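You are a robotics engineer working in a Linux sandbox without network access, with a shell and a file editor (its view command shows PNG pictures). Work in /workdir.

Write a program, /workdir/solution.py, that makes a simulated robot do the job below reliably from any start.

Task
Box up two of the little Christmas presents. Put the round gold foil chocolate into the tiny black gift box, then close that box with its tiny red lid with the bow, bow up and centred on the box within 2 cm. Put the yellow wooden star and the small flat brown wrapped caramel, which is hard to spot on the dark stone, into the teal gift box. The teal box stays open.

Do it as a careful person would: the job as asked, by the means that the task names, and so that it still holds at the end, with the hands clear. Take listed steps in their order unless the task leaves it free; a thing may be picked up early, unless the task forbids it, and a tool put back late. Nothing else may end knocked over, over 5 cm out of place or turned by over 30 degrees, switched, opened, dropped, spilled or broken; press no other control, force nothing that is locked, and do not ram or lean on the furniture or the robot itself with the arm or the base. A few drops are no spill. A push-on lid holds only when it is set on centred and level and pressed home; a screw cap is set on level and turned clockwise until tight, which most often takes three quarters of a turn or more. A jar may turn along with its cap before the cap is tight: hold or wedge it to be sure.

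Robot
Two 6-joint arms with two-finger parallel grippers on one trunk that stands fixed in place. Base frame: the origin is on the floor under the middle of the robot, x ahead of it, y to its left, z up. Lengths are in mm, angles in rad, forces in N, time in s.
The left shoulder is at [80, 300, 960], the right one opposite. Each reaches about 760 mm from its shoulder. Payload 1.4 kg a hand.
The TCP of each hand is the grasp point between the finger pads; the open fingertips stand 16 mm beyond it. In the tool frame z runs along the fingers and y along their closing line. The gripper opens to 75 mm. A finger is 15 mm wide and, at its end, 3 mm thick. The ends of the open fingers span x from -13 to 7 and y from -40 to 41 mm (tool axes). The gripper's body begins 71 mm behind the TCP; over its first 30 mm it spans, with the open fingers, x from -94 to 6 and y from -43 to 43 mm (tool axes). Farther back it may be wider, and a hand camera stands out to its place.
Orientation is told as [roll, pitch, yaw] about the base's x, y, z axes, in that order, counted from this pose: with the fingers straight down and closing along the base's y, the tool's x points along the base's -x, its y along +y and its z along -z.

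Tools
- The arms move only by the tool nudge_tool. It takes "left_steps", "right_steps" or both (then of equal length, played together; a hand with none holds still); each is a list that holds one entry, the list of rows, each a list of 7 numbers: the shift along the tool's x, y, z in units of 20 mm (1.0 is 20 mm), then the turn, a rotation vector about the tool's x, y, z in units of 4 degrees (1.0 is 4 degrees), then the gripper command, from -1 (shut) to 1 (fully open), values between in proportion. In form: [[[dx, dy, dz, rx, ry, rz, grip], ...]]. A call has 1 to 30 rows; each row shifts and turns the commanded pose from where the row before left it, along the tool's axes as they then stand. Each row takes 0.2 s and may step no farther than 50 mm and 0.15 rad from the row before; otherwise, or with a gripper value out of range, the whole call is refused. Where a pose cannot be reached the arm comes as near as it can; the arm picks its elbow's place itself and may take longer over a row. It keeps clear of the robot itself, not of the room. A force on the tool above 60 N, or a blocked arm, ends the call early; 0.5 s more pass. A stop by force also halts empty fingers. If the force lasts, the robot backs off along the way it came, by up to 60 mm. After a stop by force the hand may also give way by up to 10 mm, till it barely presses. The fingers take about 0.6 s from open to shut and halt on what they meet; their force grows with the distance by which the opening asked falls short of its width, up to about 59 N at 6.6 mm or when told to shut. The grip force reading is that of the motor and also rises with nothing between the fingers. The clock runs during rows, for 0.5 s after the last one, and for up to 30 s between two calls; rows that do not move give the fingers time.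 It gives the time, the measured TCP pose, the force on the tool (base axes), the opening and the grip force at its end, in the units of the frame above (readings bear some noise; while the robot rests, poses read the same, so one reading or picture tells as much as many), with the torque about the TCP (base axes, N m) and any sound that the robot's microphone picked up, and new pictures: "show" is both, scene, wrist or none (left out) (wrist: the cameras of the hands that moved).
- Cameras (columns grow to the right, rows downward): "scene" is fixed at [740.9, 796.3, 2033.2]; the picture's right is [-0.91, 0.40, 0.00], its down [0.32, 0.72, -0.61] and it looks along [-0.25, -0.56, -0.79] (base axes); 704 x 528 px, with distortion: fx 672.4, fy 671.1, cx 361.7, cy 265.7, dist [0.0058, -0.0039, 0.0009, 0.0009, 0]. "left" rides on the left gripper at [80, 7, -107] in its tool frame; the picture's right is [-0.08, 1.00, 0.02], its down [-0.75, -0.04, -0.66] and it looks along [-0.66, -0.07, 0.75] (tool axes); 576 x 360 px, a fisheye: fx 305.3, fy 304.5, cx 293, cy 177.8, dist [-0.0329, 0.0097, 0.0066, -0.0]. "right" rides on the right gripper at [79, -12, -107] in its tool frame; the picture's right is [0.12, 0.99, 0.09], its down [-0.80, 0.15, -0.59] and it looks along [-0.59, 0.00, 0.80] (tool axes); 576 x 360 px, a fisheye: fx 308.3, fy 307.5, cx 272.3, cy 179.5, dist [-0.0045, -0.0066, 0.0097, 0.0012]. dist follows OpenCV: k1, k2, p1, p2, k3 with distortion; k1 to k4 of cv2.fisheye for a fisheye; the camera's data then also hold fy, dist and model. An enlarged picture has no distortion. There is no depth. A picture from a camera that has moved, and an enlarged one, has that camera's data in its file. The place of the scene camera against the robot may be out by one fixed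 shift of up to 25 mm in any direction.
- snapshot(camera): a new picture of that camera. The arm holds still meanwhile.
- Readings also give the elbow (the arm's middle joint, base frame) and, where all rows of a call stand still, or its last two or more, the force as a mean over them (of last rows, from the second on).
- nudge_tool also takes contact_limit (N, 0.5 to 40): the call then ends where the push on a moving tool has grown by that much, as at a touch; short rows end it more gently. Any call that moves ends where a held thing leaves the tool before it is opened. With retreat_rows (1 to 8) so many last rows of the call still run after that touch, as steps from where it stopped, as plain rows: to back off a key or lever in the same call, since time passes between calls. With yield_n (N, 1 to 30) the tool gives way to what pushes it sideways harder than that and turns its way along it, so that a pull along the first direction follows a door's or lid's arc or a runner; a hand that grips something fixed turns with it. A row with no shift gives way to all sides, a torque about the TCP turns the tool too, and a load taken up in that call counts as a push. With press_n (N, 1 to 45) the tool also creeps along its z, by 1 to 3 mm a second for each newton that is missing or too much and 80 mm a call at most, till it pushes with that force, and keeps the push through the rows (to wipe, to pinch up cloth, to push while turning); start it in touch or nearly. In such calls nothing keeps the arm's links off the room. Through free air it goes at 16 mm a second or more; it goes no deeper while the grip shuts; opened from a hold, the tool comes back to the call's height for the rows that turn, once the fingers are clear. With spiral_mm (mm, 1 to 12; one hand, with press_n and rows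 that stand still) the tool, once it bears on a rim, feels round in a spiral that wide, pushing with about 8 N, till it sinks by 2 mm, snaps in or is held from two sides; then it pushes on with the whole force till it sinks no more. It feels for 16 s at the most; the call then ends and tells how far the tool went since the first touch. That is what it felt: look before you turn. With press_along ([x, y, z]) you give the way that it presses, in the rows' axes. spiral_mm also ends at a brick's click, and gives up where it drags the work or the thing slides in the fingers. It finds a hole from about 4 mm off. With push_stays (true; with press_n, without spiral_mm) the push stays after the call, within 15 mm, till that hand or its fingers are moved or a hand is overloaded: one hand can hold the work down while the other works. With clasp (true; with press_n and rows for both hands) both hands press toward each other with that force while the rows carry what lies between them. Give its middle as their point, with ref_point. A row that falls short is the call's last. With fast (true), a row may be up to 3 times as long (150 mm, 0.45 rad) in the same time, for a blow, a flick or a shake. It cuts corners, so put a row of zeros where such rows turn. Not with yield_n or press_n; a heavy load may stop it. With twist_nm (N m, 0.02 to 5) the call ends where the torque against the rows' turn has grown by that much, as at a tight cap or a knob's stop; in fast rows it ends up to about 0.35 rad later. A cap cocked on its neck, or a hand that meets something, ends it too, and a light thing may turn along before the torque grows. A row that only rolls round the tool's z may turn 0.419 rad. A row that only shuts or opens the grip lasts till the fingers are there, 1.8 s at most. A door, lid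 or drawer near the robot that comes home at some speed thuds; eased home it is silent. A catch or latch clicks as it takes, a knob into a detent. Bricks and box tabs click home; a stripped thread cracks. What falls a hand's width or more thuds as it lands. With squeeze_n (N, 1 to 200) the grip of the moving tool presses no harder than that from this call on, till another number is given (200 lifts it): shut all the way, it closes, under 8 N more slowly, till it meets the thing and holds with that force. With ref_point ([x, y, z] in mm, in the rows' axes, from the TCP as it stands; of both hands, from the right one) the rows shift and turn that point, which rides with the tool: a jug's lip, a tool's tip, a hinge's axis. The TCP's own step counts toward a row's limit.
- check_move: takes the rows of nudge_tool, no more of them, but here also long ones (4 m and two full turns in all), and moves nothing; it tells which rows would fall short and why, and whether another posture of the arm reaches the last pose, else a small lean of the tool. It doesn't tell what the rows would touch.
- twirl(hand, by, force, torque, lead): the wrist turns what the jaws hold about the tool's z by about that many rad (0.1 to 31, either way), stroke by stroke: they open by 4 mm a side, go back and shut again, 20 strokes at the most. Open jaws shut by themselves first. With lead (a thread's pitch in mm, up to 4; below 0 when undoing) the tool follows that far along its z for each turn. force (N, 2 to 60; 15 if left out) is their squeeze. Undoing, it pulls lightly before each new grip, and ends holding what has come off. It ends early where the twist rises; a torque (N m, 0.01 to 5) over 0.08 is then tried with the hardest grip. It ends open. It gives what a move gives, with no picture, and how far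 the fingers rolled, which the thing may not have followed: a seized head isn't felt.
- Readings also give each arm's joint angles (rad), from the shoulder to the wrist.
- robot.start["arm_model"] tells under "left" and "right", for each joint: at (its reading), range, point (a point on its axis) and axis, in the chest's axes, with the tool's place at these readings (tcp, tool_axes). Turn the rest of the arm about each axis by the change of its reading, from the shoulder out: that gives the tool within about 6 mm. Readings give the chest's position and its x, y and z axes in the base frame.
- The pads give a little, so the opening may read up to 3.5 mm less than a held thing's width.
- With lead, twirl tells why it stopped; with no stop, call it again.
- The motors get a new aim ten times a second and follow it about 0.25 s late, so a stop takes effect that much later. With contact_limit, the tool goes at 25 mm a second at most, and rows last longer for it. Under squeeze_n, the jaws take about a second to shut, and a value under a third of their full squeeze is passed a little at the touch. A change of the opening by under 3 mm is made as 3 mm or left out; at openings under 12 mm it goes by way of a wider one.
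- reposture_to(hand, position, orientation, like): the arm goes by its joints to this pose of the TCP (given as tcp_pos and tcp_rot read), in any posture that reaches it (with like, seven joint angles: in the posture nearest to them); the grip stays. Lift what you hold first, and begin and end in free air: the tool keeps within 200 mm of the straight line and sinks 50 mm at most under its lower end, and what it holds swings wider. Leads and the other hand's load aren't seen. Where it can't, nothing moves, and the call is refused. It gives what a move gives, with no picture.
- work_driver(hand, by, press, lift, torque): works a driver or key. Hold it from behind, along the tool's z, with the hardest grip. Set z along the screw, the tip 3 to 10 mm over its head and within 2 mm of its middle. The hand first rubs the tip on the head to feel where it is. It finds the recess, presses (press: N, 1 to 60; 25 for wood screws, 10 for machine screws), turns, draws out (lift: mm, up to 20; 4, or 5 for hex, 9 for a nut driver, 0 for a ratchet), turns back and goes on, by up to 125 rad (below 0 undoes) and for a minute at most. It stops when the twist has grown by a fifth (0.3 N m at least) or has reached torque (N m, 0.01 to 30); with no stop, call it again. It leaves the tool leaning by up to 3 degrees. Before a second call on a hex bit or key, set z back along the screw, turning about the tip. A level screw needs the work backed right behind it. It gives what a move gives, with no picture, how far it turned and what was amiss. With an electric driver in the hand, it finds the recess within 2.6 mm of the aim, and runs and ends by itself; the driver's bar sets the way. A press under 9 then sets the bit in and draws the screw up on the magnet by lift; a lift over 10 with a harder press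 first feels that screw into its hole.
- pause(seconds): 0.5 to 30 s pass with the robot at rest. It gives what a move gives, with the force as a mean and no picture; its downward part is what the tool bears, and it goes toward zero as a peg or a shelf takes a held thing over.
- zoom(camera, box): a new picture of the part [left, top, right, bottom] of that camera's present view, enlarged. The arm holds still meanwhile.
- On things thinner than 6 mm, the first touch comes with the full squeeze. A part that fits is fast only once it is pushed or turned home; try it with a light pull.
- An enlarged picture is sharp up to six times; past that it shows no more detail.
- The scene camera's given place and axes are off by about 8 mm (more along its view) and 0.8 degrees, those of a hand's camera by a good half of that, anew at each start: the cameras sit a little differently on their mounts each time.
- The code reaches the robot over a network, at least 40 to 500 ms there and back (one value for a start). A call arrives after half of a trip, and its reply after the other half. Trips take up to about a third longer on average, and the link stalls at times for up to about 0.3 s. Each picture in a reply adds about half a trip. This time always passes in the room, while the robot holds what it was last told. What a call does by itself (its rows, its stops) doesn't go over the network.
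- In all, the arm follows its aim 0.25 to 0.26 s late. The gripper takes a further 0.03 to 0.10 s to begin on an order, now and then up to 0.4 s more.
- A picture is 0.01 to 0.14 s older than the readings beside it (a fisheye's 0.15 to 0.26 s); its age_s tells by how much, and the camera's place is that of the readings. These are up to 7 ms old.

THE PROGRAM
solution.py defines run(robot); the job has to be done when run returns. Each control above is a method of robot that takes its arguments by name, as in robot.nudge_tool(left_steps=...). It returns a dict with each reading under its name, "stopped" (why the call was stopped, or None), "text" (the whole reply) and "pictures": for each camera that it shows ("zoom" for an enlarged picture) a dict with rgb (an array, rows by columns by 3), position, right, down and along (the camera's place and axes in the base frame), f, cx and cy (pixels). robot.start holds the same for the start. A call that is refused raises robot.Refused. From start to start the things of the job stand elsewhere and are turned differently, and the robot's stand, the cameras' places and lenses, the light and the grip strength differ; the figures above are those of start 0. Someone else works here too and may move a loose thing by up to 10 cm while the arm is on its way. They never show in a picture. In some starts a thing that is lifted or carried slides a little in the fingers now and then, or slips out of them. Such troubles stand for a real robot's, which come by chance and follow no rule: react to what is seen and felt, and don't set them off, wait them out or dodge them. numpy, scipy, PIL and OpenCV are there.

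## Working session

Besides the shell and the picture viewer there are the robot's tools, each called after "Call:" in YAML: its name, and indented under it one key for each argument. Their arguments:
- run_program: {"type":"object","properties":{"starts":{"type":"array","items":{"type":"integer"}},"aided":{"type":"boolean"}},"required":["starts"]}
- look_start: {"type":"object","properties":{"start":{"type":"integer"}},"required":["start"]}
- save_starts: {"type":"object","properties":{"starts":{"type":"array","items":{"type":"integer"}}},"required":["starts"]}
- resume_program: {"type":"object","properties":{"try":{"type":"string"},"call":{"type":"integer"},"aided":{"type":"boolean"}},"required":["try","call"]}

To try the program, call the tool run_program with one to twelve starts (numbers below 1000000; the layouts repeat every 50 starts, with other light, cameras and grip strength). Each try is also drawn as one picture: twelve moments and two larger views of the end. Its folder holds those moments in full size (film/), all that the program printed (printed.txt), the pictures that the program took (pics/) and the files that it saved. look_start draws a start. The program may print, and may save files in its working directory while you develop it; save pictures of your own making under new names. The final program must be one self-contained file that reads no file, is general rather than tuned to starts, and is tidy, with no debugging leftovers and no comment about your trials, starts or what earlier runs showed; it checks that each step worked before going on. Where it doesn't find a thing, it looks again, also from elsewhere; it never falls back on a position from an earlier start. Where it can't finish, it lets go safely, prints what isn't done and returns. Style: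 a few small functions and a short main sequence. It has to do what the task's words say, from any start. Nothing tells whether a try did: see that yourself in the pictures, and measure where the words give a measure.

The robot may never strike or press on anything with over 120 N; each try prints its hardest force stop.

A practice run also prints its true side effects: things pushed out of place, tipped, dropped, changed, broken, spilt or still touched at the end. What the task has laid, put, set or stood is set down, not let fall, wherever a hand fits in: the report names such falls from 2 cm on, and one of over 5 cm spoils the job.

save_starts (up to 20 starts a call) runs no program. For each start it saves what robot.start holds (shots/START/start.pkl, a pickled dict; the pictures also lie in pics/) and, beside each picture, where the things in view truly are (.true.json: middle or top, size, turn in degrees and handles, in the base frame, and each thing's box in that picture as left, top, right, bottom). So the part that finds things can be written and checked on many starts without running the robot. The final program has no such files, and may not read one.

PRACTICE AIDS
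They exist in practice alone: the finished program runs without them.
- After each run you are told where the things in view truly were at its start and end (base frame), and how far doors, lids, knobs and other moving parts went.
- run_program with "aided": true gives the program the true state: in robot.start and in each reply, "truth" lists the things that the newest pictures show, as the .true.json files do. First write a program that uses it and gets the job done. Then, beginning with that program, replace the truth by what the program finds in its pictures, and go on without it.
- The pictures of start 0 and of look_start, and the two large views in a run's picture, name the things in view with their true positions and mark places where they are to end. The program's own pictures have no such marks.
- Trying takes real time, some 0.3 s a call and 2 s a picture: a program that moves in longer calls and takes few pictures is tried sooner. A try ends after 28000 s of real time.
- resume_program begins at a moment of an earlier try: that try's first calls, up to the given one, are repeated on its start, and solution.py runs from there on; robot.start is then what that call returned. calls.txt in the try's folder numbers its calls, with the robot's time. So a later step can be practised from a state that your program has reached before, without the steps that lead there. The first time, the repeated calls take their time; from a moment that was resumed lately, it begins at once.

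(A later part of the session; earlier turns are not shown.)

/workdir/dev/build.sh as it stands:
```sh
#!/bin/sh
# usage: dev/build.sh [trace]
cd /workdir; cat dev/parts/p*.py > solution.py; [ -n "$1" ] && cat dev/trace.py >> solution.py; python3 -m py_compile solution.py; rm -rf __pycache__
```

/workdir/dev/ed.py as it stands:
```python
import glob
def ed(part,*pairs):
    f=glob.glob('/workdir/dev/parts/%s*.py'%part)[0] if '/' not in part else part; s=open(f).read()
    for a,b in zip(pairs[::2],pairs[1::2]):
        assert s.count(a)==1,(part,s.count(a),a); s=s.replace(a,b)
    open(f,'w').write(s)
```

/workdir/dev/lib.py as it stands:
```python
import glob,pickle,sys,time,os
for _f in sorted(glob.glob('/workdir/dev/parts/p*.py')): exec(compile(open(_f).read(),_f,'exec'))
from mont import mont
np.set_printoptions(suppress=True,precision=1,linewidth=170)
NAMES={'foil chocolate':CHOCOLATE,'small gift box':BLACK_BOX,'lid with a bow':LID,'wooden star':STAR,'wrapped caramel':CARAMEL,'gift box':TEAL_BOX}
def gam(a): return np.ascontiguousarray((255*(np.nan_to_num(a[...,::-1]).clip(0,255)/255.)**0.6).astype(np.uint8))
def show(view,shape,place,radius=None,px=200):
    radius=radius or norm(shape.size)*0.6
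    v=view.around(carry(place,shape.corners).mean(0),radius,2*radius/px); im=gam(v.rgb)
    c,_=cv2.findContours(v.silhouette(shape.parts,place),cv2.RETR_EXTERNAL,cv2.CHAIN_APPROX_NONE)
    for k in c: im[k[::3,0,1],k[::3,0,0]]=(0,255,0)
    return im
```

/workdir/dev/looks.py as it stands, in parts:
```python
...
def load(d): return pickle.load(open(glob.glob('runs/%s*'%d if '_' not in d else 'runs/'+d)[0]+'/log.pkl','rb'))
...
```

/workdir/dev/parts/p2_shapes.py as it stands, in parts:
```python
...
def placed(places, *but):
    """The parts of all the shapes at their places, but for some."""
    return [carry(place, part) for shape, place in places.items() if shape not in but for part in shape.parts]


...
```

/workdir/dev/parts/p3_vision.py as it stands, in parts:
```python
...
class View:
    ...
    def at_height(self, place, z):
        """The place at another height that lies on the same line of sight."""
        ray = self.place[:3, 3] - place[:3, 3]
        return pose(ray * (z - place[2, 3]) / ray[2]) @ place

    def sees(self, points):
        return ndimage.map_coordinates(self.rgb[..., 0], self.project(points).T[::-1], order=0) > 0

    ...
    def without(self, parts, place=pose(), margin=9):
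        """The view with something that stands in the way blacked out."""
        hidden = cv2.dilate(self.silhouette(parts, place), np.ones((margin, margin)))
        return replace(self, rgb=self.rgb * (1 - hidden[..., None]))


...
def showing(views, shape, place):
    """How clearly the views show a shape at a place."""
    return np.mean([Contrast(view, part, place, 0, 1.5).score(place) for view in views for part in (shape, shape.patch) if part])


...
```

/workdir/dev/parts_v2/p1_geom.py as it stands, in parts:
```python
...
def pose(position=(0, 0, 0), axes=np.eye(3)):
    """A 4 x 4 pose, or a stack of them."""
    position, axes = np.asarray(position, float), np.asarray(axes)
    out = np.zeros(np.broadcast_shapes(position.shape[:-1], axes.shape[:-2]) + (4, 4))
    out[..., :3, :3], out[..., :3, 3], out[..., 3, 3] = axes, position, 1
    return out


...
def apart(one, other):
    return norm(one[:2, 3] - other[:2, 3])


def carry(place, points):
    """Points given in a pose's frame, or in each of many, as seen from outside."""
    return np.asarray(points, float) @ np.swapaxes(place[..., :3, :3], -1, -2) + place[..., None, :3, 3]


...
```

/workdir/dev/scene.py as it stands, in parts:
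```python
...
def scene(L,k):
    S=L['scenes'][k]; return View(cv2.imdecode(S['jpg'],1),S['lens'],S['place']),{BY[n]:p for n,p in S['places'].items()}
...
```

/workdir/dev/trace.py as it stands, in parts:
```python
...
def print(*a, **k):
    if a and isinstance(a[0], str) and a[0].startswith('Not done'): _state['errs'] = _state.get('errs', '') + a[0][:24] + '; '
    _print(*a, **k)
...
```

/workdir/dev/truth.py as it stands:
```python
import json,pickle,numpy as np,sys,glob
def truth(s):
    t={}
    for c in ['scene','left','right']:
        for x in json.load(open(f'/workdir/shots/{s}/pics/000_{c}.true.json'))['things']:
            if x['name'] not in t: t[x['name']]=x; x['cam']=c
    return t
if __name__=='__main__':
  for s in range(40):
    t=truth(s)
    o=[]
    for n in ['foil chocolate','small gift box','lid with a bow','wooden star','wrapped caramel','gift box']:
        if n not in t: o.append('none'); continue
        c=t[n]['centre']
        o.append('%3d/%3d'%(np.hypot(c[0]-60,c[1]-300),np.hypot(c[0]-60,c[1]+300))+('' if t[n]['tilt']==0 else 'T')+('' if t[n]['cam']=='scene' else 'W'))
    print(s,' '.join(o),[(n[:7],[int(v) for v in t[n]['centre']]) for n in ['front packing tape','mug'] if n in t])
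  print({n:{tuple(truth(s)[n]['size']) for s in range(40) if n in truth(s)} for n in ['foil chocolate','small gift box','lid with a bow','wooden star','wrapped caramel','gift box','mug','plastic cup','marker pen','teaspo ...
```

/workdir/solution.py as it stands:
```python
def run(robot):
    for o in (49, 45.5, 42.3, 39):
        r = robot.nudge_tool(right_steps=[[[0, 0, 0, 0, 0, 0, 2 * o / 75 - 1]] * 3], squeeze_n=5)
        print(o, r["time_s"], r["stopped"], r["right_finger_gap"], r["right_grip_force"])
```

```bash
cd /workdir && python3 - <<'E'
import sys; sys.path.insert(0,'dev')
from ed import ed
ed('p6','''    """Free places, well in from the edge, where a hand can leave a thing for the other."""''','''    """Free places, well in from the edge, where a hand can leave a thing for the other or grasp it anew."""''',
'''range(-200, 201, 5))''','''range(-300, 301, 5))''',
'''    costs = np.hypot(spots[:, 0] - 60, abs(spots[:, 1]) + 300) + 3 * np.maximum(40 - room, 0)
    chosen = []
    for spot in spots[room > 5][np.argsort(costs[room > 5])]:
        if len(chosen) < 3 and all(norm(spot - other) > 35 for other in chosen):
            chosen.append(spot)
''','''    costs, chosen = np.where(room > 5, 3 * np.maximum(40 - room, 0), np.inf), []
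    own, other = (norm(spots - hand.base[:2, 3] * (1, side), axis=1) for side in (1, -1))
    for reach in 3 * [np.maximum(own, other)] + [own]:
        if np.isfinite(costs.min()):
            chosen.append(spots[np.argmin(reach + costs)])
            costs[norm(spots - chosen[-1], axis=1) <= 35] = np.inf
''','[0, -0.25, 0.25, 0.5, 0.75, 0.95]','[0, -0.25, 0.25, 0.5, 0.63, 0.75, 0.85, 0.95]',
'([0, 7, -7, -14, -21], [0, -7, 7])','([0, 7, -7, -13, -19], [0, -7, 7])',
'falls / 8 + np.maximum(falls - 16, 0) / 2, np.inf)','np.interp(falls, [0, 16, 28, 43], [0, 2, 9.5, 35]), np.inf)')
E
(OMP_NUM_THREADS=1 python3 dev/plan1.py 22 30 13 31 5 19 35 > /tmp/a0 & OMP_NUM_THREADS=1 python3 dev/plan1b.py 22 30 13 31 5 19 35 > /tmp/a1; wait); cut -d'|' -f1,2,4,5 /tmp/a0 /tmp/a1
```

```text
22 | r lean 27 sl  0 t 0 f10 c1.3 | l(lean 40 sl  0)>l lean 27 sl  0 t42 f23 c20.9 | l lean 40 sl  0 t28 f24 c12.6 15s
30 | NONE | l lean 35 sl  4 t36 f26 c13.4 | l lean 35 sl -9 t28 f18 c6.6 11s
13 | r lean 45 sl 10 t 0 f15 c4.2 | l lean 35 sl  4 t28 f17 c8.1 | r(lean 45 sl  0)>l lean 35 sl  0 t28 f18 c6.9 13s
31 | r(lean 35 sl  0)>l lean 35 sl  0 t 0 f11 c3.4 | r(lean 27 sl  0)>l lean 50 sl  0 t14 f27 c11.3 | l lean 27 sl -9 t28 f16 c6.0 23s
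 5 | r lean 54 sl-10 t 0 f14 c3.8 | r(lean 45 sl  0)>l lean 35 sl  4 t28 f17 c5.6 | l lean 35 sl  0 t28 f18 c7.0 18s
19 | r lean 35 sl  0 t 0 f14 c3.8 | r(lean 54 sl  4)>l lean 35 sl  4 t28 f18 c6.4 | r(lean 35 sl  0)>l lean 40 sl  0 t14 f19 c5.8 22s
35 | r lean 35 sl  0 t 0 f11 c3.4 | l lean 35 sl  4 t28 f19 c6.7 | l lean 40 sl  0 t14 f18 c4.2 12s
22 | r lean 27 sl  0 t 0 f10 c1.3 | l(lean 40 sl  0)>l lean 20 sl -4 t54 f29 c28.3 | l(lean 45 sl  0)>l lean 35 sl  0 t36 f29 c20.5 15s
30 | NONE | l lean 35 sl  0 t36 f26 c16.8 | l lean 35 sl  0 t28 f21 c9.8 10s
13 | r lean 45 sl 10 t 0 f15 c4.2 | l lean 40 sl  0 t28 f25 c11.8 | r(lean 45 sl  0)>l lean 35 sl  0 t28 f18 c7.6 13s
31 | r(lean 35 sl  0)>l lean 35 sl  0 t 0 f11 c3.4 | r(lean 27 sl  0)>l lean 54 sl  0 t14 f30 c16.7 | l lean 35 sl -9 t28 f21 c8.5 21s
 5 | r lean 54 sl-10 t 0 f14 c3.8 | r(lean 45 sl  0)>l lean 52 sl  4 t14 f27 c11.6 | l lean 35 sl  9 t28 f17 c6.2 16s
19 | r lean 35 sl  0 t 0 f14 c3.8 | r(lean 54 sl  4)>l lean 40 sl  0 t28 f25 c10.7 | r(lean 35 sl  0)>l lean 45 sl  0 t14 f23 c7.6 22s
35 | r lean 35 sl  0 t 0 f11 c3.4 | l lean 27 sl  0 t36 f21 c10.3 | l lean 45 sl  0 t14 f21 c5.9 12s
```

```bash
cd /workdir && dev/build.sh t && wc -l solution.py
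```

```text
1384 solution.py
```

Call:
run_program:
  starts: [30,72,81,76,122,63,85,61,78,74,89,59]
  aided: false

```text
start 30: the program ran to its end; ended at 425 s after 279 calls; force stops 0; side effects: none; picture: runs/034_start30/film.png
truly, at the start (base frame, mm): foil chocolate middle [705.0, -12.0, 914.0], turned -68.0 degrees; small gift box middle [642.0, -321.0, 918.0], turned -41.0 degrees; lid with a bow middle [525.0, -286.0, 915.0], turned -116.0 degrees; wooden star middle [546.0, 302.0, 913.0], turned 16.0 degrees; gift box middle [719.0, 89.0, 936.0], turned -28.0 degrees; wrapped caramel middle [564.0, 142.0, 914.0], turned -82.0 degrees; front packing tape middle [777.0, -356.0, 990.0], turned -90.0 degrees; mug middle [807.0, 292.0, 954.0], turned -131.0 degrees
truly, at the end (base frame, mm): foil chocolate middle [641.0, -321.0, 918.0], turned -44.0 degrees; small gift box middle [642.0, -321.0, 918.0], turned -41.0 degrees; lid with a bow middle [643.0, -322.0, 939.0], turned 139.0 degrees; wooden star middle [715.0, 87.0, 917.0], turned 88.0 degrees; gift box middle [719.0, 89.0, 936.0], turned -28.0 degrees; wrapped caramel middle [721.0, 93.0, 934.0], turned -69.0 degrees
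truly, parts that move: top kitchen chest drawer slides from 0 (shut) to 585 (open) mm: 0 at the start, 0 to 0 on the way, 0 at the end; second kitchen chest drawer slides from 0 (shut) to 585 (open) mm: 0 at the start, 0 to 0 on the way, 0 at the end
                                                                                                                                                                                                                                                                                                                                                                                                                                                                                                                                                                                                                                                                                                                                                                                                                                                                                                                                                                                                                                                                                                                                                                                                                                                                                                                                                                                                                                                                                                                                                                                                                                                                                                                                                                                                                                                                                                                                                                                                                                                                                                                                                                                                                                    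                                                                                                                                                                                                                                                                                                                                              real 643 s cpu 84

start 72: the program ran to its end; ended at 491 s after 288 calls; force stops 0; side effects: none; picture: runs/034_start72/film.png
truly, at the start (base frame, mm): foil chocolate middle [562.0, -88.0, 911.0], turned -82.0 degrees; small gift box middle [506.0, -119.0, 915.0], turned 87.0 degrees; lid with a bow middle [590.0, -250.0, 912.0], turned 21.0 degrees; wooden star middle [696.0, 254.0, 910.0], turned -8.0 degrees; gift box middle [759.0, 118.0, 933.0], turned 90.0 degrees; wrapped caramel middle [603.0, 59.0, 911.0], turned 120.0 degrees; box lid middle [553.0, -626.0, 923.0], turned -61.0 degrees; front packing tape middle [748.0, -252.0, 987.0], turned -97.0 degrees
truly, at the end (base frame, mm): foil chocolate middle [507.0, -118.0, 915.0], turned -106.0 degrees; small gift box middle [506.0, -119.0, 915.0], turned 88.0 degrees; lid with a bow middle [506.0, -121.0, 936.0], turned 88.0 degrees; wooden star middle [754.0, 114.0, 914.0], turned -1.0 degrees; gift box middle [759.0, 118.0, 933.0], turned 90.0 degrees; wrapped caramel middle [758.0, 123.0, 931.0], turned 81.0 degrees; box lid middle [553.0, -626.0, 923.0], turned -61.0 degrees
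truly, parts that move: top kitchen chest drawer slides from 0 (shut) to 585 (open) mm: 0 at the start, 0 to 0 on the way, 0 at the end; second kitchen chest drawer slides from 0 (shut) to 585 (open) mm: 0 at the start, 0 to 0 on the way, 0 at the end
                                                                                                                                                                                                                                                                                                                                                                                                                                                                                                                                                                                                                                                                                                                                                                                                                                                                                                                                                                                                                                                                                                                                                                                                                                                                                                                                                                                                                                                                                                                                                                                                                                                                                                                                                                                                                                                                                                                                                                                                                                                                                                                                                                                                                                    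                                                                                                                                                                                                                                                                                                                                              real 663 s cpu 71

start 81: the program ran to its end; ended at 555 s after 350 calls; force stops 0; side effects: wooden star was let fall 3 cm into its place; picture: runs/034_start81/film.png
truly, at the start (base frame, mm): foil chocolate middle [578.0, -151.0, 921.0], turned -42.0 degrees; small gift box middle [545.0, 237.0, 925.0], turned -103.0 degrees; lid with a bow middle [662.0, -354.0, 922.0], turned 67.0 degrees; wooden star middle [544.0, -368.0, 920.0], turned -113.0 degrees; gift box middle [707.0, 93.0, 943.0], turned 74.0 degrees; wrapped caramel middle [538.0, 61.0, 921.0], turned -33.0 degrees; front packing tape middle [724.0, -380.0, 997.0], turned -94.0 degrees; mug middle [766.0, 280.0, 961.0], turned -151.0 degrees; marker pen middle [795.0, -186.0, 921.0], turned -104.0 degrees; top kitchen chest drawer middle [755.0, -84.0, 780.0], slid to 0.0 (shut 0.0, open 585.0)
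truly, at the end (base frame, mm): foil chocolate middle [543.0, 237.0, 925.0], turned 9.0 degrees; small gift box middle [544.0, 237.0, 925.0], turned -103.0 degrees; lid with a bow middle [545.0, 237.0, 946.0], turned 77.0 degrees; wooden star middle [712.0, 89.0, 924.0], turned -73.0 degrees; gift box middle [707.0, 93.0, 943.0], turned 74.0 degrees; wrapped caramel middle [704.0, 92.0, 941.0], turned -90.0 degrees
truly, parts that move: top kitchen chest drawer slides from 0 (shut) to 585 (open) mm: 0 at the start, 0 to 0 on the way, 0 at the end; second kitchen chest drawer slides from 0 (shut) to 585 (open) mm: 0 at the start, 0 to 0 on the way, 0 at the end
                                                                                                                                                                                                                                                                                                                                                                                                                                                                                                                                                                                                                                                                                                                                                                                                                                                                                                                                                                                                                                                                                                                                                                                                                                                                                                                                                                                                                                                                                                                                                                                                                                                                                                                                                                                             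                                                                                                                                                                                                                                                                                                                                                                                                                                                                                                                                                                                                                                                                                                                                                                                     real 763 s cpu 86

start 76: the program ran to its end; ended at 556 s after 328 calls; force stops 0; side effects: none; picture: runs/034_start76/film.png
truly, at the start (base frame, mm): foil chocolate middle [652.0, -132.0, 912.0], turned -23.0 degrees; small gift box middle [654.0, -66.0, 917.0], turned 86.0 degrees; lid with a bow middle [547.0, 390.0, 913.0], turned -30.0 degrees; wooden star middle [748.0, -356.0, 911.0], turned 127.0 degrees; gift box middle [684.0, 154.0, 934.0], turned -42.0 degrees; wrapped caramel middle [559.0, 178.0, 913.0], turned -146.0 degrees; mug middle [786.0, 406.0, 953.0], turned -163.0 degrees; box lid middle [699.0, -621.0, 924.0], turned -72.0 degrees
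truly, at the end (base frame, mm): foil chocolate middle [654.0, -66.0, 916.0], turned -17.0 degrees; small gift box middle [655.0, -66.0, 917.0], turned 85.0 degrees; lid with a bow middle [655.0, -66.0, 938.0], turned -95.0 degrees; wooden star middle [677.0, 151.0, 915.0], turned -131.0 degrees; gift box middle [684.0, 152.0, 934.0], turned -41.0 degrees; wrapped caramel middle [687.0, 151.0, 933.0], turned -71.0 degrees
truly, parts that move: top kitchen chest drawer slides from 0 (shut) to 585 (open) mm: 0 at the start, 0 to 0 on the way, 0 at the end; second kitchen chest drawer slides from 0 (shut) to 585 (open) mm: 0 at the start, 0 to 0 on the way, 0 at the end
                                                                                                                                                                                                                                                                                                                                                                                                                                                                                                                                                                                                                                                                                                                                                                                                                                                                                                                                                                                                                                                                                                                                                                                                                                                                                                                                                                                                                                                                                                                                                                                                                                                                                                                                                                                       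                                                                                                                                                                                                                                                                                                                                                                                                                                                                                                                                                                                                                                                                                                                                                                                           real 788 s cpu 98

start 122: the program ran to its end; ended at 529 s after 281 calls; force stops 0; side effects: wooden star was let fall 3 cm into its place; picture: runs/034_start122/film.png
truly, at the start (base frame, mm): foil chocolate middle [562.0, -88.0, 911.0], turned -82.0 degrees; small gift box middle [506.0, -119.0, 915.0], turned 87.0 degrees; lid with a bow middle [590.0, -250.0, 912.0], turned 21.0 degrees; wooden star middle [696.0, 254.0, 910.0], turned -8.0 degrees; gift box middle [759.0, 118.0, 933.0], turned 90.0 degrees; wrapped caramel middle [603.0, 59.0, 911.0], turned 120.0 degrees; box lid middle [553.0, -626.0, 923.0], turned -61.0 degrees; front packing tape middle [748.0, -252.0, 987.0], turned -97.0 degrees
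truly, at the end (base frame, mm): foil chocolate middle [507.0, -118.0, 915.0], turned -99.0 degrees; small gift box middle [506.0, -118.0, 915.0], turned 87.0 degrees; lid with a bow middle [506.0, -124.0, 937.0], turned 89.0 degrees; wooden star middle [752.0, 122.0, 914.0], turned -14.0 degrees; gift box middle [759.0, 118.0, 933.0], turned 90.0 degrees; wrapped caramel middle [761.0, 133.0, 931.0], turned 112.0 degrees; box lid middle [553.0, -626.0, 923.0], turned -61.0 degrees
truly, parts that move: top kitchen chest drawer slides from 0 (shut) to 585 (open) mm: 0 at the start, 0 to 0 on the way, 0 at the end; second kitchen chest drawer slides from 0 (shut) to 585 (open) mm: 0 at the start, 0 to 0 on the way, 0 at the end
                                                                                                                                                                                                                                                                                                                                                                                                                                                                                                                                                                                                                                                                                                                                                                                                                                                                                                                                                                                                                                                                                                                                                                                                                                                                                                                                                                                                                                                                                                                                                                                                                                                                                                                          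                                                                                                                                                                                                                                                                                                                                                                                                                                                                                                                                                                                                                                                                                                                                                                                                                                                        real 737 s cpu 99

start 63: the program ran to its end; ended at 422 s after 267 calls; force stops 0; side effects: none; picture: runs/034_start63/film.png
truly, at the start (base frame, mm): foil chocolate middle [555.0, -206.0, 919.0], turned 67.0 degrees; small gift box middle [657.0, -79.0, 923.0], turned -124.0 degrees; lid with a bow middle [519.0, -402.0, 920.0], turned 146.0 degrees; wooden star middle [547.0, 307.0, 918.0], turned -6.0 degrees; gift box middle [702.0, 64.0, 941.0], turned -2.0 degrees; wrapped caramel middle [533.0, -57.0, 919.0], turned -19.0 degrees; front packing tape middle [739.0, -322.0, 995.0], turned -90.0 degrees; box lid middle [539.0, -692.0, 931.0], turned -95.0 degrees; marker pen middle [798.0, -124.0, 919.0], turned -100.0 degrees
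truly, at the end (base frame, mm): foil chocolate middle [658.0, -79.0, 923.0], turned 58.0 degrees; small gift box middle [657.0, -80.0, 923.0], turned -124.0 degrees; lid with a bow middle [659.0, -77.0, 944.0], turned -124.0 degrees; wooden star middle [707.0, 67.0, 922.0], turned -5.0 degrees; gift box middle [701.0, 64.0, 941.0], turned -2.0 degrees; wrapped caramel middle [699.0, 54.0, 939.0], turned -73.0 degrees; box lid middle [539.0, -692.0, 931.0], turned -95.0 degrees
truly, parts that move: top kitchen chest drawer slides from 0 (shut) to 585 (open) mm: 0 at the start, 0 to 0 on the way, 0 at the end; second kitchen chest drawer slides from 0 (shut) to 585 (open) mm: 0 at the start, 0 to 0 on the way, 0 at the end
                                                                                                                                                                                                                                                                                                                                                                                                                                                                                                                                                                                                                                                                                                                                                                                                                                                                                                                                                                                                                                                                                                                                                                                                                                                                                                                                                                                                                                                                                                                                                                                                                                                                                                                              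                                                                                                                                                                                                                                                                                                                                                                                                                                                                                                                                                                                                                                                                                                                                                                                                                                                    real 561 s cpu 64

start 85: the program ran to its end; ended at 506 s after 282 calls; force stops 0; side effects: none; picture: runs/034_start85/film.png
truly, at the start (base frame, mm): foil chocolate middle [498.0, -12.0, 914.0], turned -22.0 degrees; small gift box middle [522.0, -204.0, 919.0], turned 48.0 degrees; lid with a bow middle [683.0, -327.0, 915.0], turned 169.0 degrees; wooden star middle [538.0, 307.0, 913.0], turned -115.0 degrees; gift box middle [708.0, 144.0, 936.0], turned -150.0 degrees; wrapped caramel middle [609.0, 39.0, 915.0], turned 81.0 degrees; front packing tape middle [751.0, -309.0, 990.0], turned -88.0 degrees; box lid middle [602.0, -639.0, 926.0], turned -122.0 degrees; mug middle [804.0, 281.0, 954.0], turned -142.0 degrees; marker pen middle [803.0, -109.0, 914.0], turned -98.0 degrees
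truly, at the end (base frame, mm): foil chocolate middle [521.0, -203.0, 918.0], turned -98.0 degrees; small gift box middle [522.0, -204.0, 919.0], turned 48.0 degrees; lid with a bow middle [524.0, -202.0, 940.0], turned -132.0 degrees; wooden star middle [707.0, 145.0, 917.0], turned -74.0 degrees; gift box middle [708.0, 144.0, 936.0], turned -150.0 degrees; wrapped caramel middle [717.0, 148.0, 935.0], turned 76.0 degrees
truly, parts that move: top kitchen chest drawer slides from 0 (shut) to 585 (open) mm: 0 at the start, 0 to 0 on the way, 0 at the end; second kitchen chest drawer slides from 0 (shut) to 585 (open) mm: 0 at the start, 0 to 0 on the way, 0 at the end
                                                                                                                                                                                                                                                                                                                                                                                                                                                                                                                                                                                                                                                                                                                                                                                                                                                                                                                                                                                                                                                                                                                                                                                                                                                                                                                                                                                                                                                                                                                                                                                                                                                                                                                                                                                    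                                                                                                                                                                                                                                                                                                                                                                                                                                                                                                                                                                                                                                                                                                                                                         #173 the star has left the fingers;  real 719 s cpu 92

start 61: the program ran to its end; ended at 517 s after 297 calls; force stops 0; side effects: none; picture: runs/034_start61/film.png
truly, at the start (base frame, mm): foil chocolate middle [604.0, 6.0, 924.0], turned -18.0 degrees; small gift box middle [499.0, -344.0, 928.0], turned 40.0 degrees; lid with a bow middle [668.0, -138.0, 925.0], turned -103.0 degrees; wooden star middle [521.0, 373.0, 923.0], turned -172.0 degrees; gift box middle [588.0, 244.0, 946.0], turned 57.0 degrees; wrapped caramel middle [478.0, 51.0, 924.0], turned 162.0 degrees; front packing tape middle [711.0, -298.0, 1000.0], turned -91.0 degrees
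truly, at the end (base frame, mm): foil chocolate middle [487.0, -411.0, 928.0], turned -92.0 degrees; small gift box middle [487.0, -409.0, 928.0], turned 45.0 degrees; lid with a bow middle [486.0, -410.0, 952.0], turned -136.0 degrees; wooden star middle [587.0, 243.0, 927.0], turned 139.0 degrees; gift box middle [588.0, 244.0, 946.0], turned 57.0 degrees; wrapped caramel middle [595.0, 243.0, 944.0], turned 121.0 degrees; box lid middle [548.0, -677.0, 936.0], turned -119.0 degrees
truly, parts that move: top kitchen chest drawer slides from 0 (shut) to 585 (open) mm: 0 at the start, 0 to 0 on the way, 0 at the end; second kitchen chest drawer slides from 0 (shut) to 585 (open) mm: 0 at the start, 0 to 0 on the way, 0 at the end
                                                                                                                                                                                                                                                                                                                                                                                                                                                                                                                                                                                                                                                                                                                                                                                                                                                                                                                                                                                                                                                                                                                                                                                                                                                                                                                                                                                                                                                                                                                                                                                                                                                                                                                       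                                                                                                                                                                                                                                                                                                                                                                                                                                                                                                                                                                                                                                                                                                                                                                                                                   #74 the black box is not where it was;  real 678 s cpu 75

start 78: the program ran to its end; ended at 437 s after 300 calls; force stops 0; side effects: none; picture: runs/034_start78/film.png
truly, at the start (base frame, mm): foil chocolate middle [551.0, -214.0, 924.0], turned 160.0 degrees; small gift box middle [671.0, -391.0, 928.0], turned 58.0 degrees; lid with a bow middle [651.0, 372.0, 925.0], turned -176.0 degrees; wooden star middle [646.0, -255.0, 923.0], turned 176.0 degrees; gift box middle [677.0, 169.0, 946.0], turned 155.0 degrees; wrapped caramel middle [536.0, -17.0, 924.0], turned 69.0 degrees; front packing tape middle [762.0, -297.0, 1000.0], turned -88.0 degrees; box lid middle [603.0, -627.0, 936.0], turned -28.0 degrees; mug middle [765.0, 363.0, 964.0], turned -124.0 degrees
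truly, at the end (base frame, mm): foil chocolate middle [670.0, -392.0, 928.0], turned 120.0 degrees; small gift box middle [671.0, -391.0, 928.0], turned 58.0 degrees; lid with a bow middle [671.0, -392.0, 952.0], turned 58.0 degrees; wooden star middle [678.0, 169.0, 927.0], turned -127.0 degrees; gift box middle [677.0, 169.0, 946.0], turned 155.0 degrees; wrapped caramel middle [682.0, 171.0, 944.0], turned 107.0 degrees
truly, parts that move: top kitchen chest drawer slides from 0 (shut) to 585 (open) mm: 0 at the start, 0 to 0 on the way, 0 at the end; second kitchen chest drawer slides from 0 (shut) to 585 (open) mm: 0 at the start, 0 to 0 on the way, 0 at the end
                                                                                                                                                                                                                                                                                                                                                                                                                                                                                                                                                                                                                                                                                                                                                                                                                                                                                                                                                                                                                                                                                                                                                                                                                                                                                                                                                                                                                                                                                                                                                                                                                                                                                                                                                                                     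                                                                                                                                                                                                                                                                                                                                                                                                                                                                                                                                                                                                                                                                                                                                                                                             real 630 s cpu 76

start 74: the program ran to its end; ended at 411 s after 271 calls; force stops 0; side effects: none; picture: runs/034_start74/film.png
truly, at the start (base frame, mm): foil chocolate middle [545.0, -106.0, 920.0], turned -178.0 degrees; small gift box middle [425.0, -55.0, 925.0], turned 128.0 degrees; lid with a bow middle [437.0, -447.0, 921.0], turned 142.0 degrees; wooden star middle [534.0, 289.0, 919.0], turned -158.0 degrees; gift box middle [458.0, 165.0, 942.0], turned 40.0 degrees; wrapped caramel middle [610.0, 16.0, 921.0], turned 132.0 degrees; front packing tape middle [600.0, -384.0, 996.0], turned -95.0 degrees; mug middle [662.0, 263.0, 960.0], turned -157.0 degrees; box lid middle [433.0, -794.0, 932.0], turned -141.0 degrees
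truly, at the end (base frame, mm): foil chocolate middle [425.0, -57.0, 924.0], turned -159.0 degrees; small gift box middle [425.0, -55.0, 925.0], turned 128.0 degrees; lid with a bow middle [425.0, -56.0, 948.0], turned 128.0 degrees; wooden star middle [454.0, 163.0, 923.0], turned 148.0 degrees; gift box middle [458.0, 165.0, 942.0], turned 40.0 degrees; wrapped caramel middle [455.0, 165.0, 941.0], turned 103.0 degrees; front packing tape middle [600.0, -384.0, 996.0], turned -95.0 degrees
truly, parts that move: top kitchen chest drawer slides from 0 (shut) to 585 (open) mm: 0 at the start, 0 to 0 on the way, 0 at the end; second kitchen chest drawer slides from 0 (shut) to 585 (open) mm: 0 at the start, 0 to 0 on the way, 0 at the end
                                                                                                                                                                                                                                                                                                                                                                                                                                                                                                                                                                                                                                                                                                                                                                                                                                                                                                                                                                                                                                                                                                                                                                                                                                                                                                                                                                                                                                                                                                                                                                                                                                                                                                               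                                                                                                                                                                                                                                                                                                                                                                                                                                                                                                                                                                                                                                                                                                                                                                                                                                                                   real 626 s cpu 91

start 89: the program ran to its end; ended at 585 s after 360 calls; force stops 0; side effects: none; picture: runs/034_start89/film.png
truly, at the start (base frame, mm): foil chocolate middle [486.0, -204.0, 919.0], turned -91.0 degrees; small gift box middle [526.0, 286.0, 924.0], turned -26.0 degrees; lid with a bow middle [622.0, -316.0, 920.0], turned -74.0 degrees; wooden star middle [476.0, -455.0, 919.0], turned 122.0 degrees; gift box middle [644.0, 143.0, 942.0], turned 110.0 degrees; wrapped caramel middle [512.0, 55.0, 920.0], turned 166.0 degrees; mug middle [767.0, 310.0, 960.0], turned -86.0 degrees; front packing tape middle [704.0, -362.0, 996.0], turned -94.0 degrees; box lid middle [564.0, -657.0, 932.0], turned -106.0 degrees
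truly, at the end (base frame, mm): small gift box middle [526.0, 286.0, 924.0], turned -26.0 degrees; lid with a bow middle [526.0, 286.0, 947.0], turned -25.0 degrees; wooden star middle [635.0, 143.0, 923.0], turned 145.0 degrees; gift box middle [644.0, 143.0, 942.0], turned 110.0 degrees; wrapped caramel middle [644.0, 141.0, 940.0], turned 90.0 degrees; box lid middle [564.0, -657.0, 932.0], turned -106.0 degrees
truly, parts that move: top kitchen chest drawer slides from 0 (shut) to 585 (open) mm: 0 at the start, 0 to 0 on the way, 0 at the end; second kitchen chest drawer slides from 0 (shut) to 585 (open) mm: 0 at the start, 0 to 0 on the way, 0 at the end
                                                                                                                                                                                                                                                                                                                                                                                                                                                                                                                                                                                                                                                                                                                                                                                                                                                                                                                                                                                                                                                                                                                                                                                                                                                                                                                                                                                                                                                                                                                                                                                                                                                                                                                                                                                             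                                                                                                                                                                                                                                                                                                                                                                                                                                                                                                                                                                                                                                                                                                                                                        Not done: the lid is not;   real 886 s cpu 131

start 59: the program ran to its end; ended at 333 s after 228 calls; force stops 0; side effects: none; picture: runs/034_start59/film.png
truly, at the start (base frame, mm): foil chocolate middle [530.0, -28.0, 925.0], turned -8.0 degrees; small gift box middle [525.0, -146.0, 930.0], turned 61.0 degrees; lid with a bow middle [615.0, -416.0, 926.0], turned 40.0 degrees; wooden star middle [638.0, 358.0, 924.0], turned -129.0 degrees; gift box middle [606.0, 216.0, 947.0], turned 13.0 degrees; wrapped caramel middle [514.0, 62.0, 926.0], turned 105.0 degrees; front packing tape middle [758.0, -312.0, 1001.0], turned -89.0 degrees; mug middle [760.0, 285.0, 966.0], turned -129.0 degrees; box lid middle [590.0, -685.0, 937.0], turned -97.0 degrees; marker pen middle [811.0, -112.0, 925.0], turned -99.0 degrees
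truly, at the end (base frame, mm): foil chocolate middle [527.0, -147.0, 929.0], turned -53.0 degrees; small gift box middle [526.0, -146.0, 930.0], turned 61.0 degrees; lid with a bow middle [527.0, -146.0, 953.0], turned 62.0 degrees; wooden star middle [603.0, 214.0, 928.0], turned -134.0 degrees; gift box middle [606.0, 216.0, 947.0], turned 13.0 degrees; wrapped caramel middle [606.0, 216.0, 946.0], turned 85.0 degrees
truly, parts that move: top kitchen chest drawer slides from 0 (shut) to 585 (open) mm: 0 at the start, 0 to 0 on the way, 0 at the end; second kitchen chest drawer slides from 0 (shut) to 585 (open) mm: 0 at the start, 0 to 0 on the way, 0 at the end; filter tap handle turns from 0 (shut) to 90 (open) degrees: -0 at the start, -0 to -0 on the way, -0 at the end
                                                                                                                                                                                                                                                                                                                                                                                                                                                                                                                                                                                                                                                                                                                                                                                                                                                                                                                                                                                                                                                                                                                                                                                                                                                                                                                                                                                                                                                                                                                                                                                                                                                                      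                                                                                                                                                                                                                                                                                                                                                                                                                                                                                                                                                                                                                                                                                                                                                                                                                                                                                                            real 496 s cpu 81
```

```bash
cd /workdir; grep -v "look\|area\|grip\|best_seat" runs/034_start89/printed.txt | cut -c1-230 | sed -n '/pick . left lid/,$p' | grep -v "search \(teal\|star\|choc\|cara\)" | head -50; cat dev/scene.py
```

```text
#146 pick . left lid [6.7 -0.0 19.3 y-0 t41] 44
    confirm lid () wrist 0.53
    confirm lid () wrist 0.58
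#153 touch_down . left [523.8 -69.0 19.3 y117 t41]
#164 seat . left black box
    confirm black box () wrist 0.78
    confirm black box () wrist 0.78
#172 touch_down . left [513.9 266.3 45.7 y154 t41]
#174 release . left 20 39
#179 take_stock .
    search lid (([506.5 257.2 0.0 y155 t0] 0.571) ([506.1 257.2 0.0 y157 t0] 0.562))
  stock teal box[640.5 118.4 0.0 y21 t0] star[507.4 -552.5 0.0 y-0 t0] lid*[520.3 262.4 27.0 y155 t0] black box[523.4 265.3 0.0 y155 t0] chocolate*[521.4 263.1 0.0 y141 t0] caramel[506.8 33.7 0.0 y56 t0]
    plan_move (left right) . . star teal box . -> (right [-34.7 0.0 19.3 y180 t41] 44 [535.0 -80.0 0.0 y18 t0])
#190 pick . right star [-34.7 0.0 19.3 y180 t41] 44
    confirm star () wrist 0.75
    confirm star () wrist 0.65
#198 touch_down . right [472.9 -552.0 19.3 y-180 t41]
#206 stage . right [535.0 -80.0 0.0 y18 t0]
#212 touch_down . right [501.6 -90.9 18.7 y-162 t41]
#215 release . right 15 45
#220 take_stock .
    search lid (([506.3 257.0 0.0 y153 t0] 0.559) ([506.9 256.7 0.0 y149 t0] 0.554))
  stock teal box[640.2 119.9 0.0 y21 t0] star[535.5 -78.4 0.0 y17 t0] lid*[520.0 262.4 27.0 y153 t0] black box[524.5 265.6 0.0 y155 t0] chocolate*[521.4 263.1 0.0 y141 t0] caramel[506.4 33.5 0.0 y56 t0]
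    plan_move (left right) . . star teal box . -> (left [19.8 -14.4 18.3 y144 t50] 44 None)
#231 pick . left star [19.8 -14.4 18.3 y144 t50] 44
    confirm star () wrist 0.61
    confirm star () wrist 0.79
#238 touch_down . left [558.8 -86.4 18.3 y161 t50]
    SLID star [-2.   0.  -1.6]
#245 seat . left teal box
    confirm teal box () wrist 0.67
    confirm teal box () wrist 0.66
#251 touch_down . left [656.0 115.6 43.8 y164 t50]
#256 release . left 5 74.6
#261 take_stock .
    search lid (([506.9 257.0 0.0 y153 t0] 0.573) ([506.9 256.9 0.0 y152 t0] 0.572))
  stock teal box[640.4 118.3 0.0 y21 t0] star*[633.2 122.2 0.0 y21 t0] lid*[520.8 262.1 27.0 y153 t0] black box[526.3 266.8 0.0 y155 t0] chocolate*[521.4 263.1 0.0 y141 t0] caramel[507.0 34.6 0.0 y58 t0]
    plan_move (left right) . . caramel teal box . -> (right [-6.0 0.0 19.8 y180 t35] 26 [545.0 -80.0 0.0 y-17 t0])
#272 pick . right caramel [-6.0 0.0 19.8 y180 t35] 26
    confirm caramel 0.455 wrist -0.14
    confirm caramel 0.329 wrist -0.06
#283 touch_down . right [503.8 29.5 19.8 y-122 t35]
#291 stage . right [545.0 -80.0 0.0 y-17 t0]
#297 touch_down . right [539.5 -78.3 20.6 y164 t35]
#301 release . right 15 45
#306 take_stock .
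    search lid (([506.4 257.1 0.0 y155 t0] 0.564) ([507.7 255.8 0.0 y107 t0] 0.254))
  stock teal box[640.1 119.8 0.0 y21 t0] star*[633.2 122.2 0.0 y21 t0] lid*[520.3 262.3 27.0 y156 t0] black box[526.4 266.8 0.0 y155 t0] chocolate*[521.4 263.1 0.0 y141 t0] caramel[539.2 -76.4 0.0 y-16 t0]
    plan_move (left right) . . caramel teal box . -> (left [-7.2 0.0 18.8 y180 t46] 26 None)
#317 pick . left caramel [-7.2 0.0 18.8 y180 t46] 26
import sys; sys.path.insert(0,'dev')
from cmp import *
def scene(L,k):
    S=L['scenes'][k]; return View(cv2.imdecode(S['jpg'],1),S['lens'],S['place']),{BY[n]:p for n,p in S['places'].items()}
def counter(v):
    C=Counter.__new__(Counter); C.adopt(v); return C
if __name__=='__main__':
  ims=[]
  for a in sys.argv[1:]:
    r,k=a.split(':'); v,P=scene(load(r),int(k)); C=counter(v); im=gam(v.from_above(MAP_CORNER,MAP_SIZE,1)); cl=C.clutter(P)
    im[cv2.morphologyEx(C.bare,cv2.MORPH_GRADIENT,disc(1))>0]=(0,255,0)
    for h,c in ((10,(255,0,0)),(50,(0,255,255)),(120,(0,0,255))): im[cv2.morphologyEx(np.uint8(cl>h),cv2.MORPH_GRADIENT,disc(1))>0]=c
    for s,p in P.items(): cv2.circle(im,(p[:2,3]-MAP_CORNER).astype(int),6,(255,0,255),-1)
    ims.append(cv2.resize(np.rot90(im,-1),None,fx=.6,fy=.6,interpolation=cv2.INTER_AREA))
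  mont(ims,2,'view/a.png')
```

```bash
cd /workdir && tail -14 runs/034_start89/printed.txt | cut -c1-250; for s in 30 72 81 76 122 63 85 61 78 74 89 59; do echo $s $(grep -o "lid\*\?\[[^]]*\] black box\[[^]]*\]" runs/034_start$s/printed.txt | sed 's/ y-\?[0-9]* t0//g;s/black box//;s/ 0.0\]/]/g;s/ 27.0//' | tail -6); done
```

```text
      look77 [631.9 123.2 109.7 y154 t52] reg NONE
    confirm teal box () wrist 0.77
#340 touch_down . left [633.4 122.9 47.9 y156 t46]
#344 release . left 5 72.3
    grip 30.3 -> gap 30.3 force 0.0 [631.4 122.0 45.0 y156 t45]
#349 take_stock .
    search teal box (([640.1 119.9 0.0 y21 t0] 0.628) ([640.2 119.9 0.0 y21 t0] 0.628))
    search star (([750.2 -322.3 0.0 y14 t0] 0.265) ([715.8 -327.9 0.0 y25 t0] 0.216))
    search lid (([506.9 256.8 0.0 y155 t0] 0.565) ([507.0 256.8 0.0 y155 t0] 0.564))
    search chocolate (([717.8 -313.9 0.0 y13 t0] 0.447) ([455.8 92.3 0.0 y9 t0] 0.387))
    search caramel (([752.9 -320.4 0.0 y3 t0] 0.432) ([721.9 -343.5 0.0 y57 t0] 0.426))
  stock teal box[640.1 119.9 0.0 y21 t0] star*[633.2 122.2 0.0 y21 t0] lid[520.6 262.1 27.0 y155 t0] black box[528.3 270.1 0.0 y155 t0] chocolate*[521.4 263.1 0.0 y141 t0] caramel*[639.0 119.1 0.0 y-25 t0]
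Not done: the lid is not on the black box.
                                                                                                                                                                                                                                                          
30 lid[531.4 -301.1] [649.9 -336.6] lid[531.4 -301.0] [649.9 -336.6] lid[531.4 -301.5] [650.1 -336.8] lid*[649.6 -336.6] [651.3 -337.8] lid*[649.6 -336.3] [650.7 -338.3] lid*[649.7 -336.5] [650.3 -337.9]
72 lid[574.8 -260.3] [492.7 -127.9] lid[574.7 -260.2] [492.7 -127.9] lid*[492.4 -130.5] [492.9 -128.6] lid*[491.7 -130.4] [492.9 -128.7] lid*[491.2 -125.8] [493.0 -128.7] lid*[491.7 -131.0] [493.0 -128.5]
81 lid[651.1 -345.9] [535.3 251.7] lid[530.5 -36.2] [535.3 251.6] lid*[535.4 249.7] [535.0 251.8] lid*[535.2 249.5] [535.2 251.7] lid*[535.1 249.7] [535.2 251.9] lid*[535.1 249.2] [536.4 251.7]
76 lid[525.7 375.0] [635.6 -86.3] lid[554.1 29.0] [635.7 -86.3] lid*[635.8 -86.6] [635.9 -86.5] lid*[635.8 -87.0] [636.0 -86.4] lid*[635.9 -86.9] [636.0 -86.5] lid*[635.8 -86.7] [636.0 -86.4]
122 lid[590.1 -248.8] [507.3 -116.7] lid[589.9 -248.8] [507.2 -116.9] lid*[506.5 -122.8] [507.4 -116.9] lid*[506.4 -123.4] [507.4 -116.8] lid*[506.4 -123.1] [507.4 -116.8] lid*[506.1 -123.7] [507.4 -116.7]
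63 lid[487.5 -403.5] [623.8 -77.6] lid[487.1 -403.5] [624.0 -77.9] lid*[624.6 -76.2] [626.5 -73.9] lid*[624.1 -76.1] [628.7 -74.3] lid*[624.3 -75.7] [630.9 -74.3] lid*[624.8 -75.6] [631.7 -73.6]
85 lid[671.2 -333.8] [510.6 -209.3] lid[671.0 -334.3] [510.7 -209.1] lid*[512.0 -205.8] [510.9 -208.4] lid*[511.9 -205.8] [511.2 -208.5] lid*[511.8 -205.5] [511.5 -208.2] lid*[512.1 -206.0] [511.5 -208.5]
61 lid[659.5 -123.8] [493.2 -327.7] lid[659.6 -123.9] [481.4 -392.2] lid[659.5 -123.8] [480.8 -392.5] lid*[481.6 -392.5] [479.4 -394.4] lid*[482.0 -392.6] [479.3 -394.5] lid*[480.0 -393.6] [478.9 -395.2]
78 lid[642.7 378.4] [660.2 -376.8] lid[539.0 94.4] [660.2 -376.6] lid*[659.6 -380.7] [660.2 -378.9] lid*[661.8 -375.6] [660.9 -378.2] lid*[661.1 -377.6] [661.0 -378.2] lid*[659.7 -380.5] [660.7 -378.3]
74 lid[427.9 -438.2] [414.8 -50.4] lid[427.7 -438.2] [414.7 -50.2] lid*[413.9 -49.1] [415.7 -50.3] lid*[414.0 -49.0] [415.5 -50.3] lid*[414.1 -49.0] [415.6 -50.2] lid*[414.1 -49.2] [415.6 -50.2]
89 lid[526.8 -75.0] [520.2 263.0] lid*[520.3 262.4] [523.4 265.3] lid*[520.0 262.4] [524.5 265.6] lid*[520.8 262.1] [526.3 266.8] lid*[520.3 262.3] [526.4 266.8] lid[520.6 262.1] [528.3 270.1]
59 lid[623.5 -434.5] [535.0 -162.0] lid[623.6 -434.6] [535.0 -162.1] lid*[537.2 -160.4] [535.9 -162.1] lid*[536.6 -160.4] [535.3 -161.4] lid*[537.0 -160.5] [535.9 -162.2]
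```

```bash
cd /workdir && cat > /tmp/v.py <<'E'
import sys; sys.path.insert(0,'dev')
from scene import *
for s in (30,72,81,76,122,63,85,61,78,74,89,59):
    L=load('034_start%d'%s); last=None; o=''
    for k in range(len(L['scenes'])):
        v,P=scene(L,k)
        if P[LID][2,3]<1: last=P[BLACK_BOX]; continue
        view=v.without(placed({LID:v.at_height(P[LID],0)}),margin=3)
        p,sc=fit([view],BLACK_BOX,last,SLIDE[:2],leash=20)
        o+=' | %.2f %.2f>%.2f d%.1f'%(view.sees(carry(last,BLACK_BOX.skin)).mean(),showing([view],BLACK_BOX,last),sc,apart(p,last))
    q=pose((6,0,0))@last; r=pose((0,6,0))@last; print(s,o,' off: %.2f %.2f'%(showing([view],BLACK_BOX,q),showing([view],BLACK_BOX,r)))
E
python3 /tmp/v.py
```

```text
30  | 0.22 0.16>0.28 d1.9 | 0.24 0.17>0.29 d1.7 | 0.24 0.16>0.25 d1.3  off: 0.21 0.00
72  | 0.55 0.76>0.76 d0.8 | 0.51 0.75>0.74 d0.7 | 0.46 0.71>0.71 d0.7 | 0.52 0.75>0.75 d0.7  off: 0.27 0.44
81  | 0.54 0.60>0.60 d0.9 | 0.52 0.61>0.60 d0.3 | 0.53 0.60>0.59 d0.5 | 0.52 0.60>0.60 d1.0  off: 0.36 0.10
76  | 0.60 0.70>0.70 d0.3 | 0.64 0.72>0.73 d0.4 | 0.64 0.71>0.71 d0.5 | 0.64 0.71>0.72 d0.4  off: 0.57 0.67
122  | 0.63 0.67>0.67 d0.0 | 0.63 0.67>0.71 d0.3 | 0.63 0.68>0.71 d0.5 | 0.63 0.69>0.69 d0.1  off: 0.37 0.31
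63  | 0.39 0.29>0.39 d5.3 | 0.39 0.30>0.45 d5.8 | 0.37 0.27>0.42 d6.6 | 0.37 0.29>0.42 d5.6  off: 0.32 0.30
85  | 0.51 0.63>0.67 d1.1 | 0.49 0.65>0.68 d1.2 | 0.49 0.65>0.69 d1.5 | 0.49 0.64>0.67 d1.0  off: 0.32 0.56
61  | 0.54 0.56>0.51 d1.0 | 0.52 0.55>0.58 d2.4 | 0.47 0.52>0.56 d3.2  off: 0.13 0.08
78  | 0.74 0.76>0.78 d1.7 | 0.69 0.78>0.78 d1.6 | 0.73 0.77>0.78 d1.4 | 0.74 0.76>0.77 d1.6  off: 0.19 0.41
74  | 0.52 0.68>0.67 d0.6 | 0.52 0.68>0.67 d1.5 | 0.52 0.68>0.67 d0.8 | 0.52 0.67>0.67 d1.4  off: 0.35 0.30
89  | 0.49 0.27>0.45 d4.3 | 0.49 0.24>0.43 d3.6 | 0.49 0.26>0.48 d6.7 | 0.51 0.26>0.46 d4.1 | 0.49 0.26>0.51 d6.3  off: 0.37 0.26
59  | 0.34 0.42>0.43 d0.9 | 0.30 0.42>0.41 d0.5 | 0.34 0.42>0.42 d0.8  off: 0.29 0.06
```

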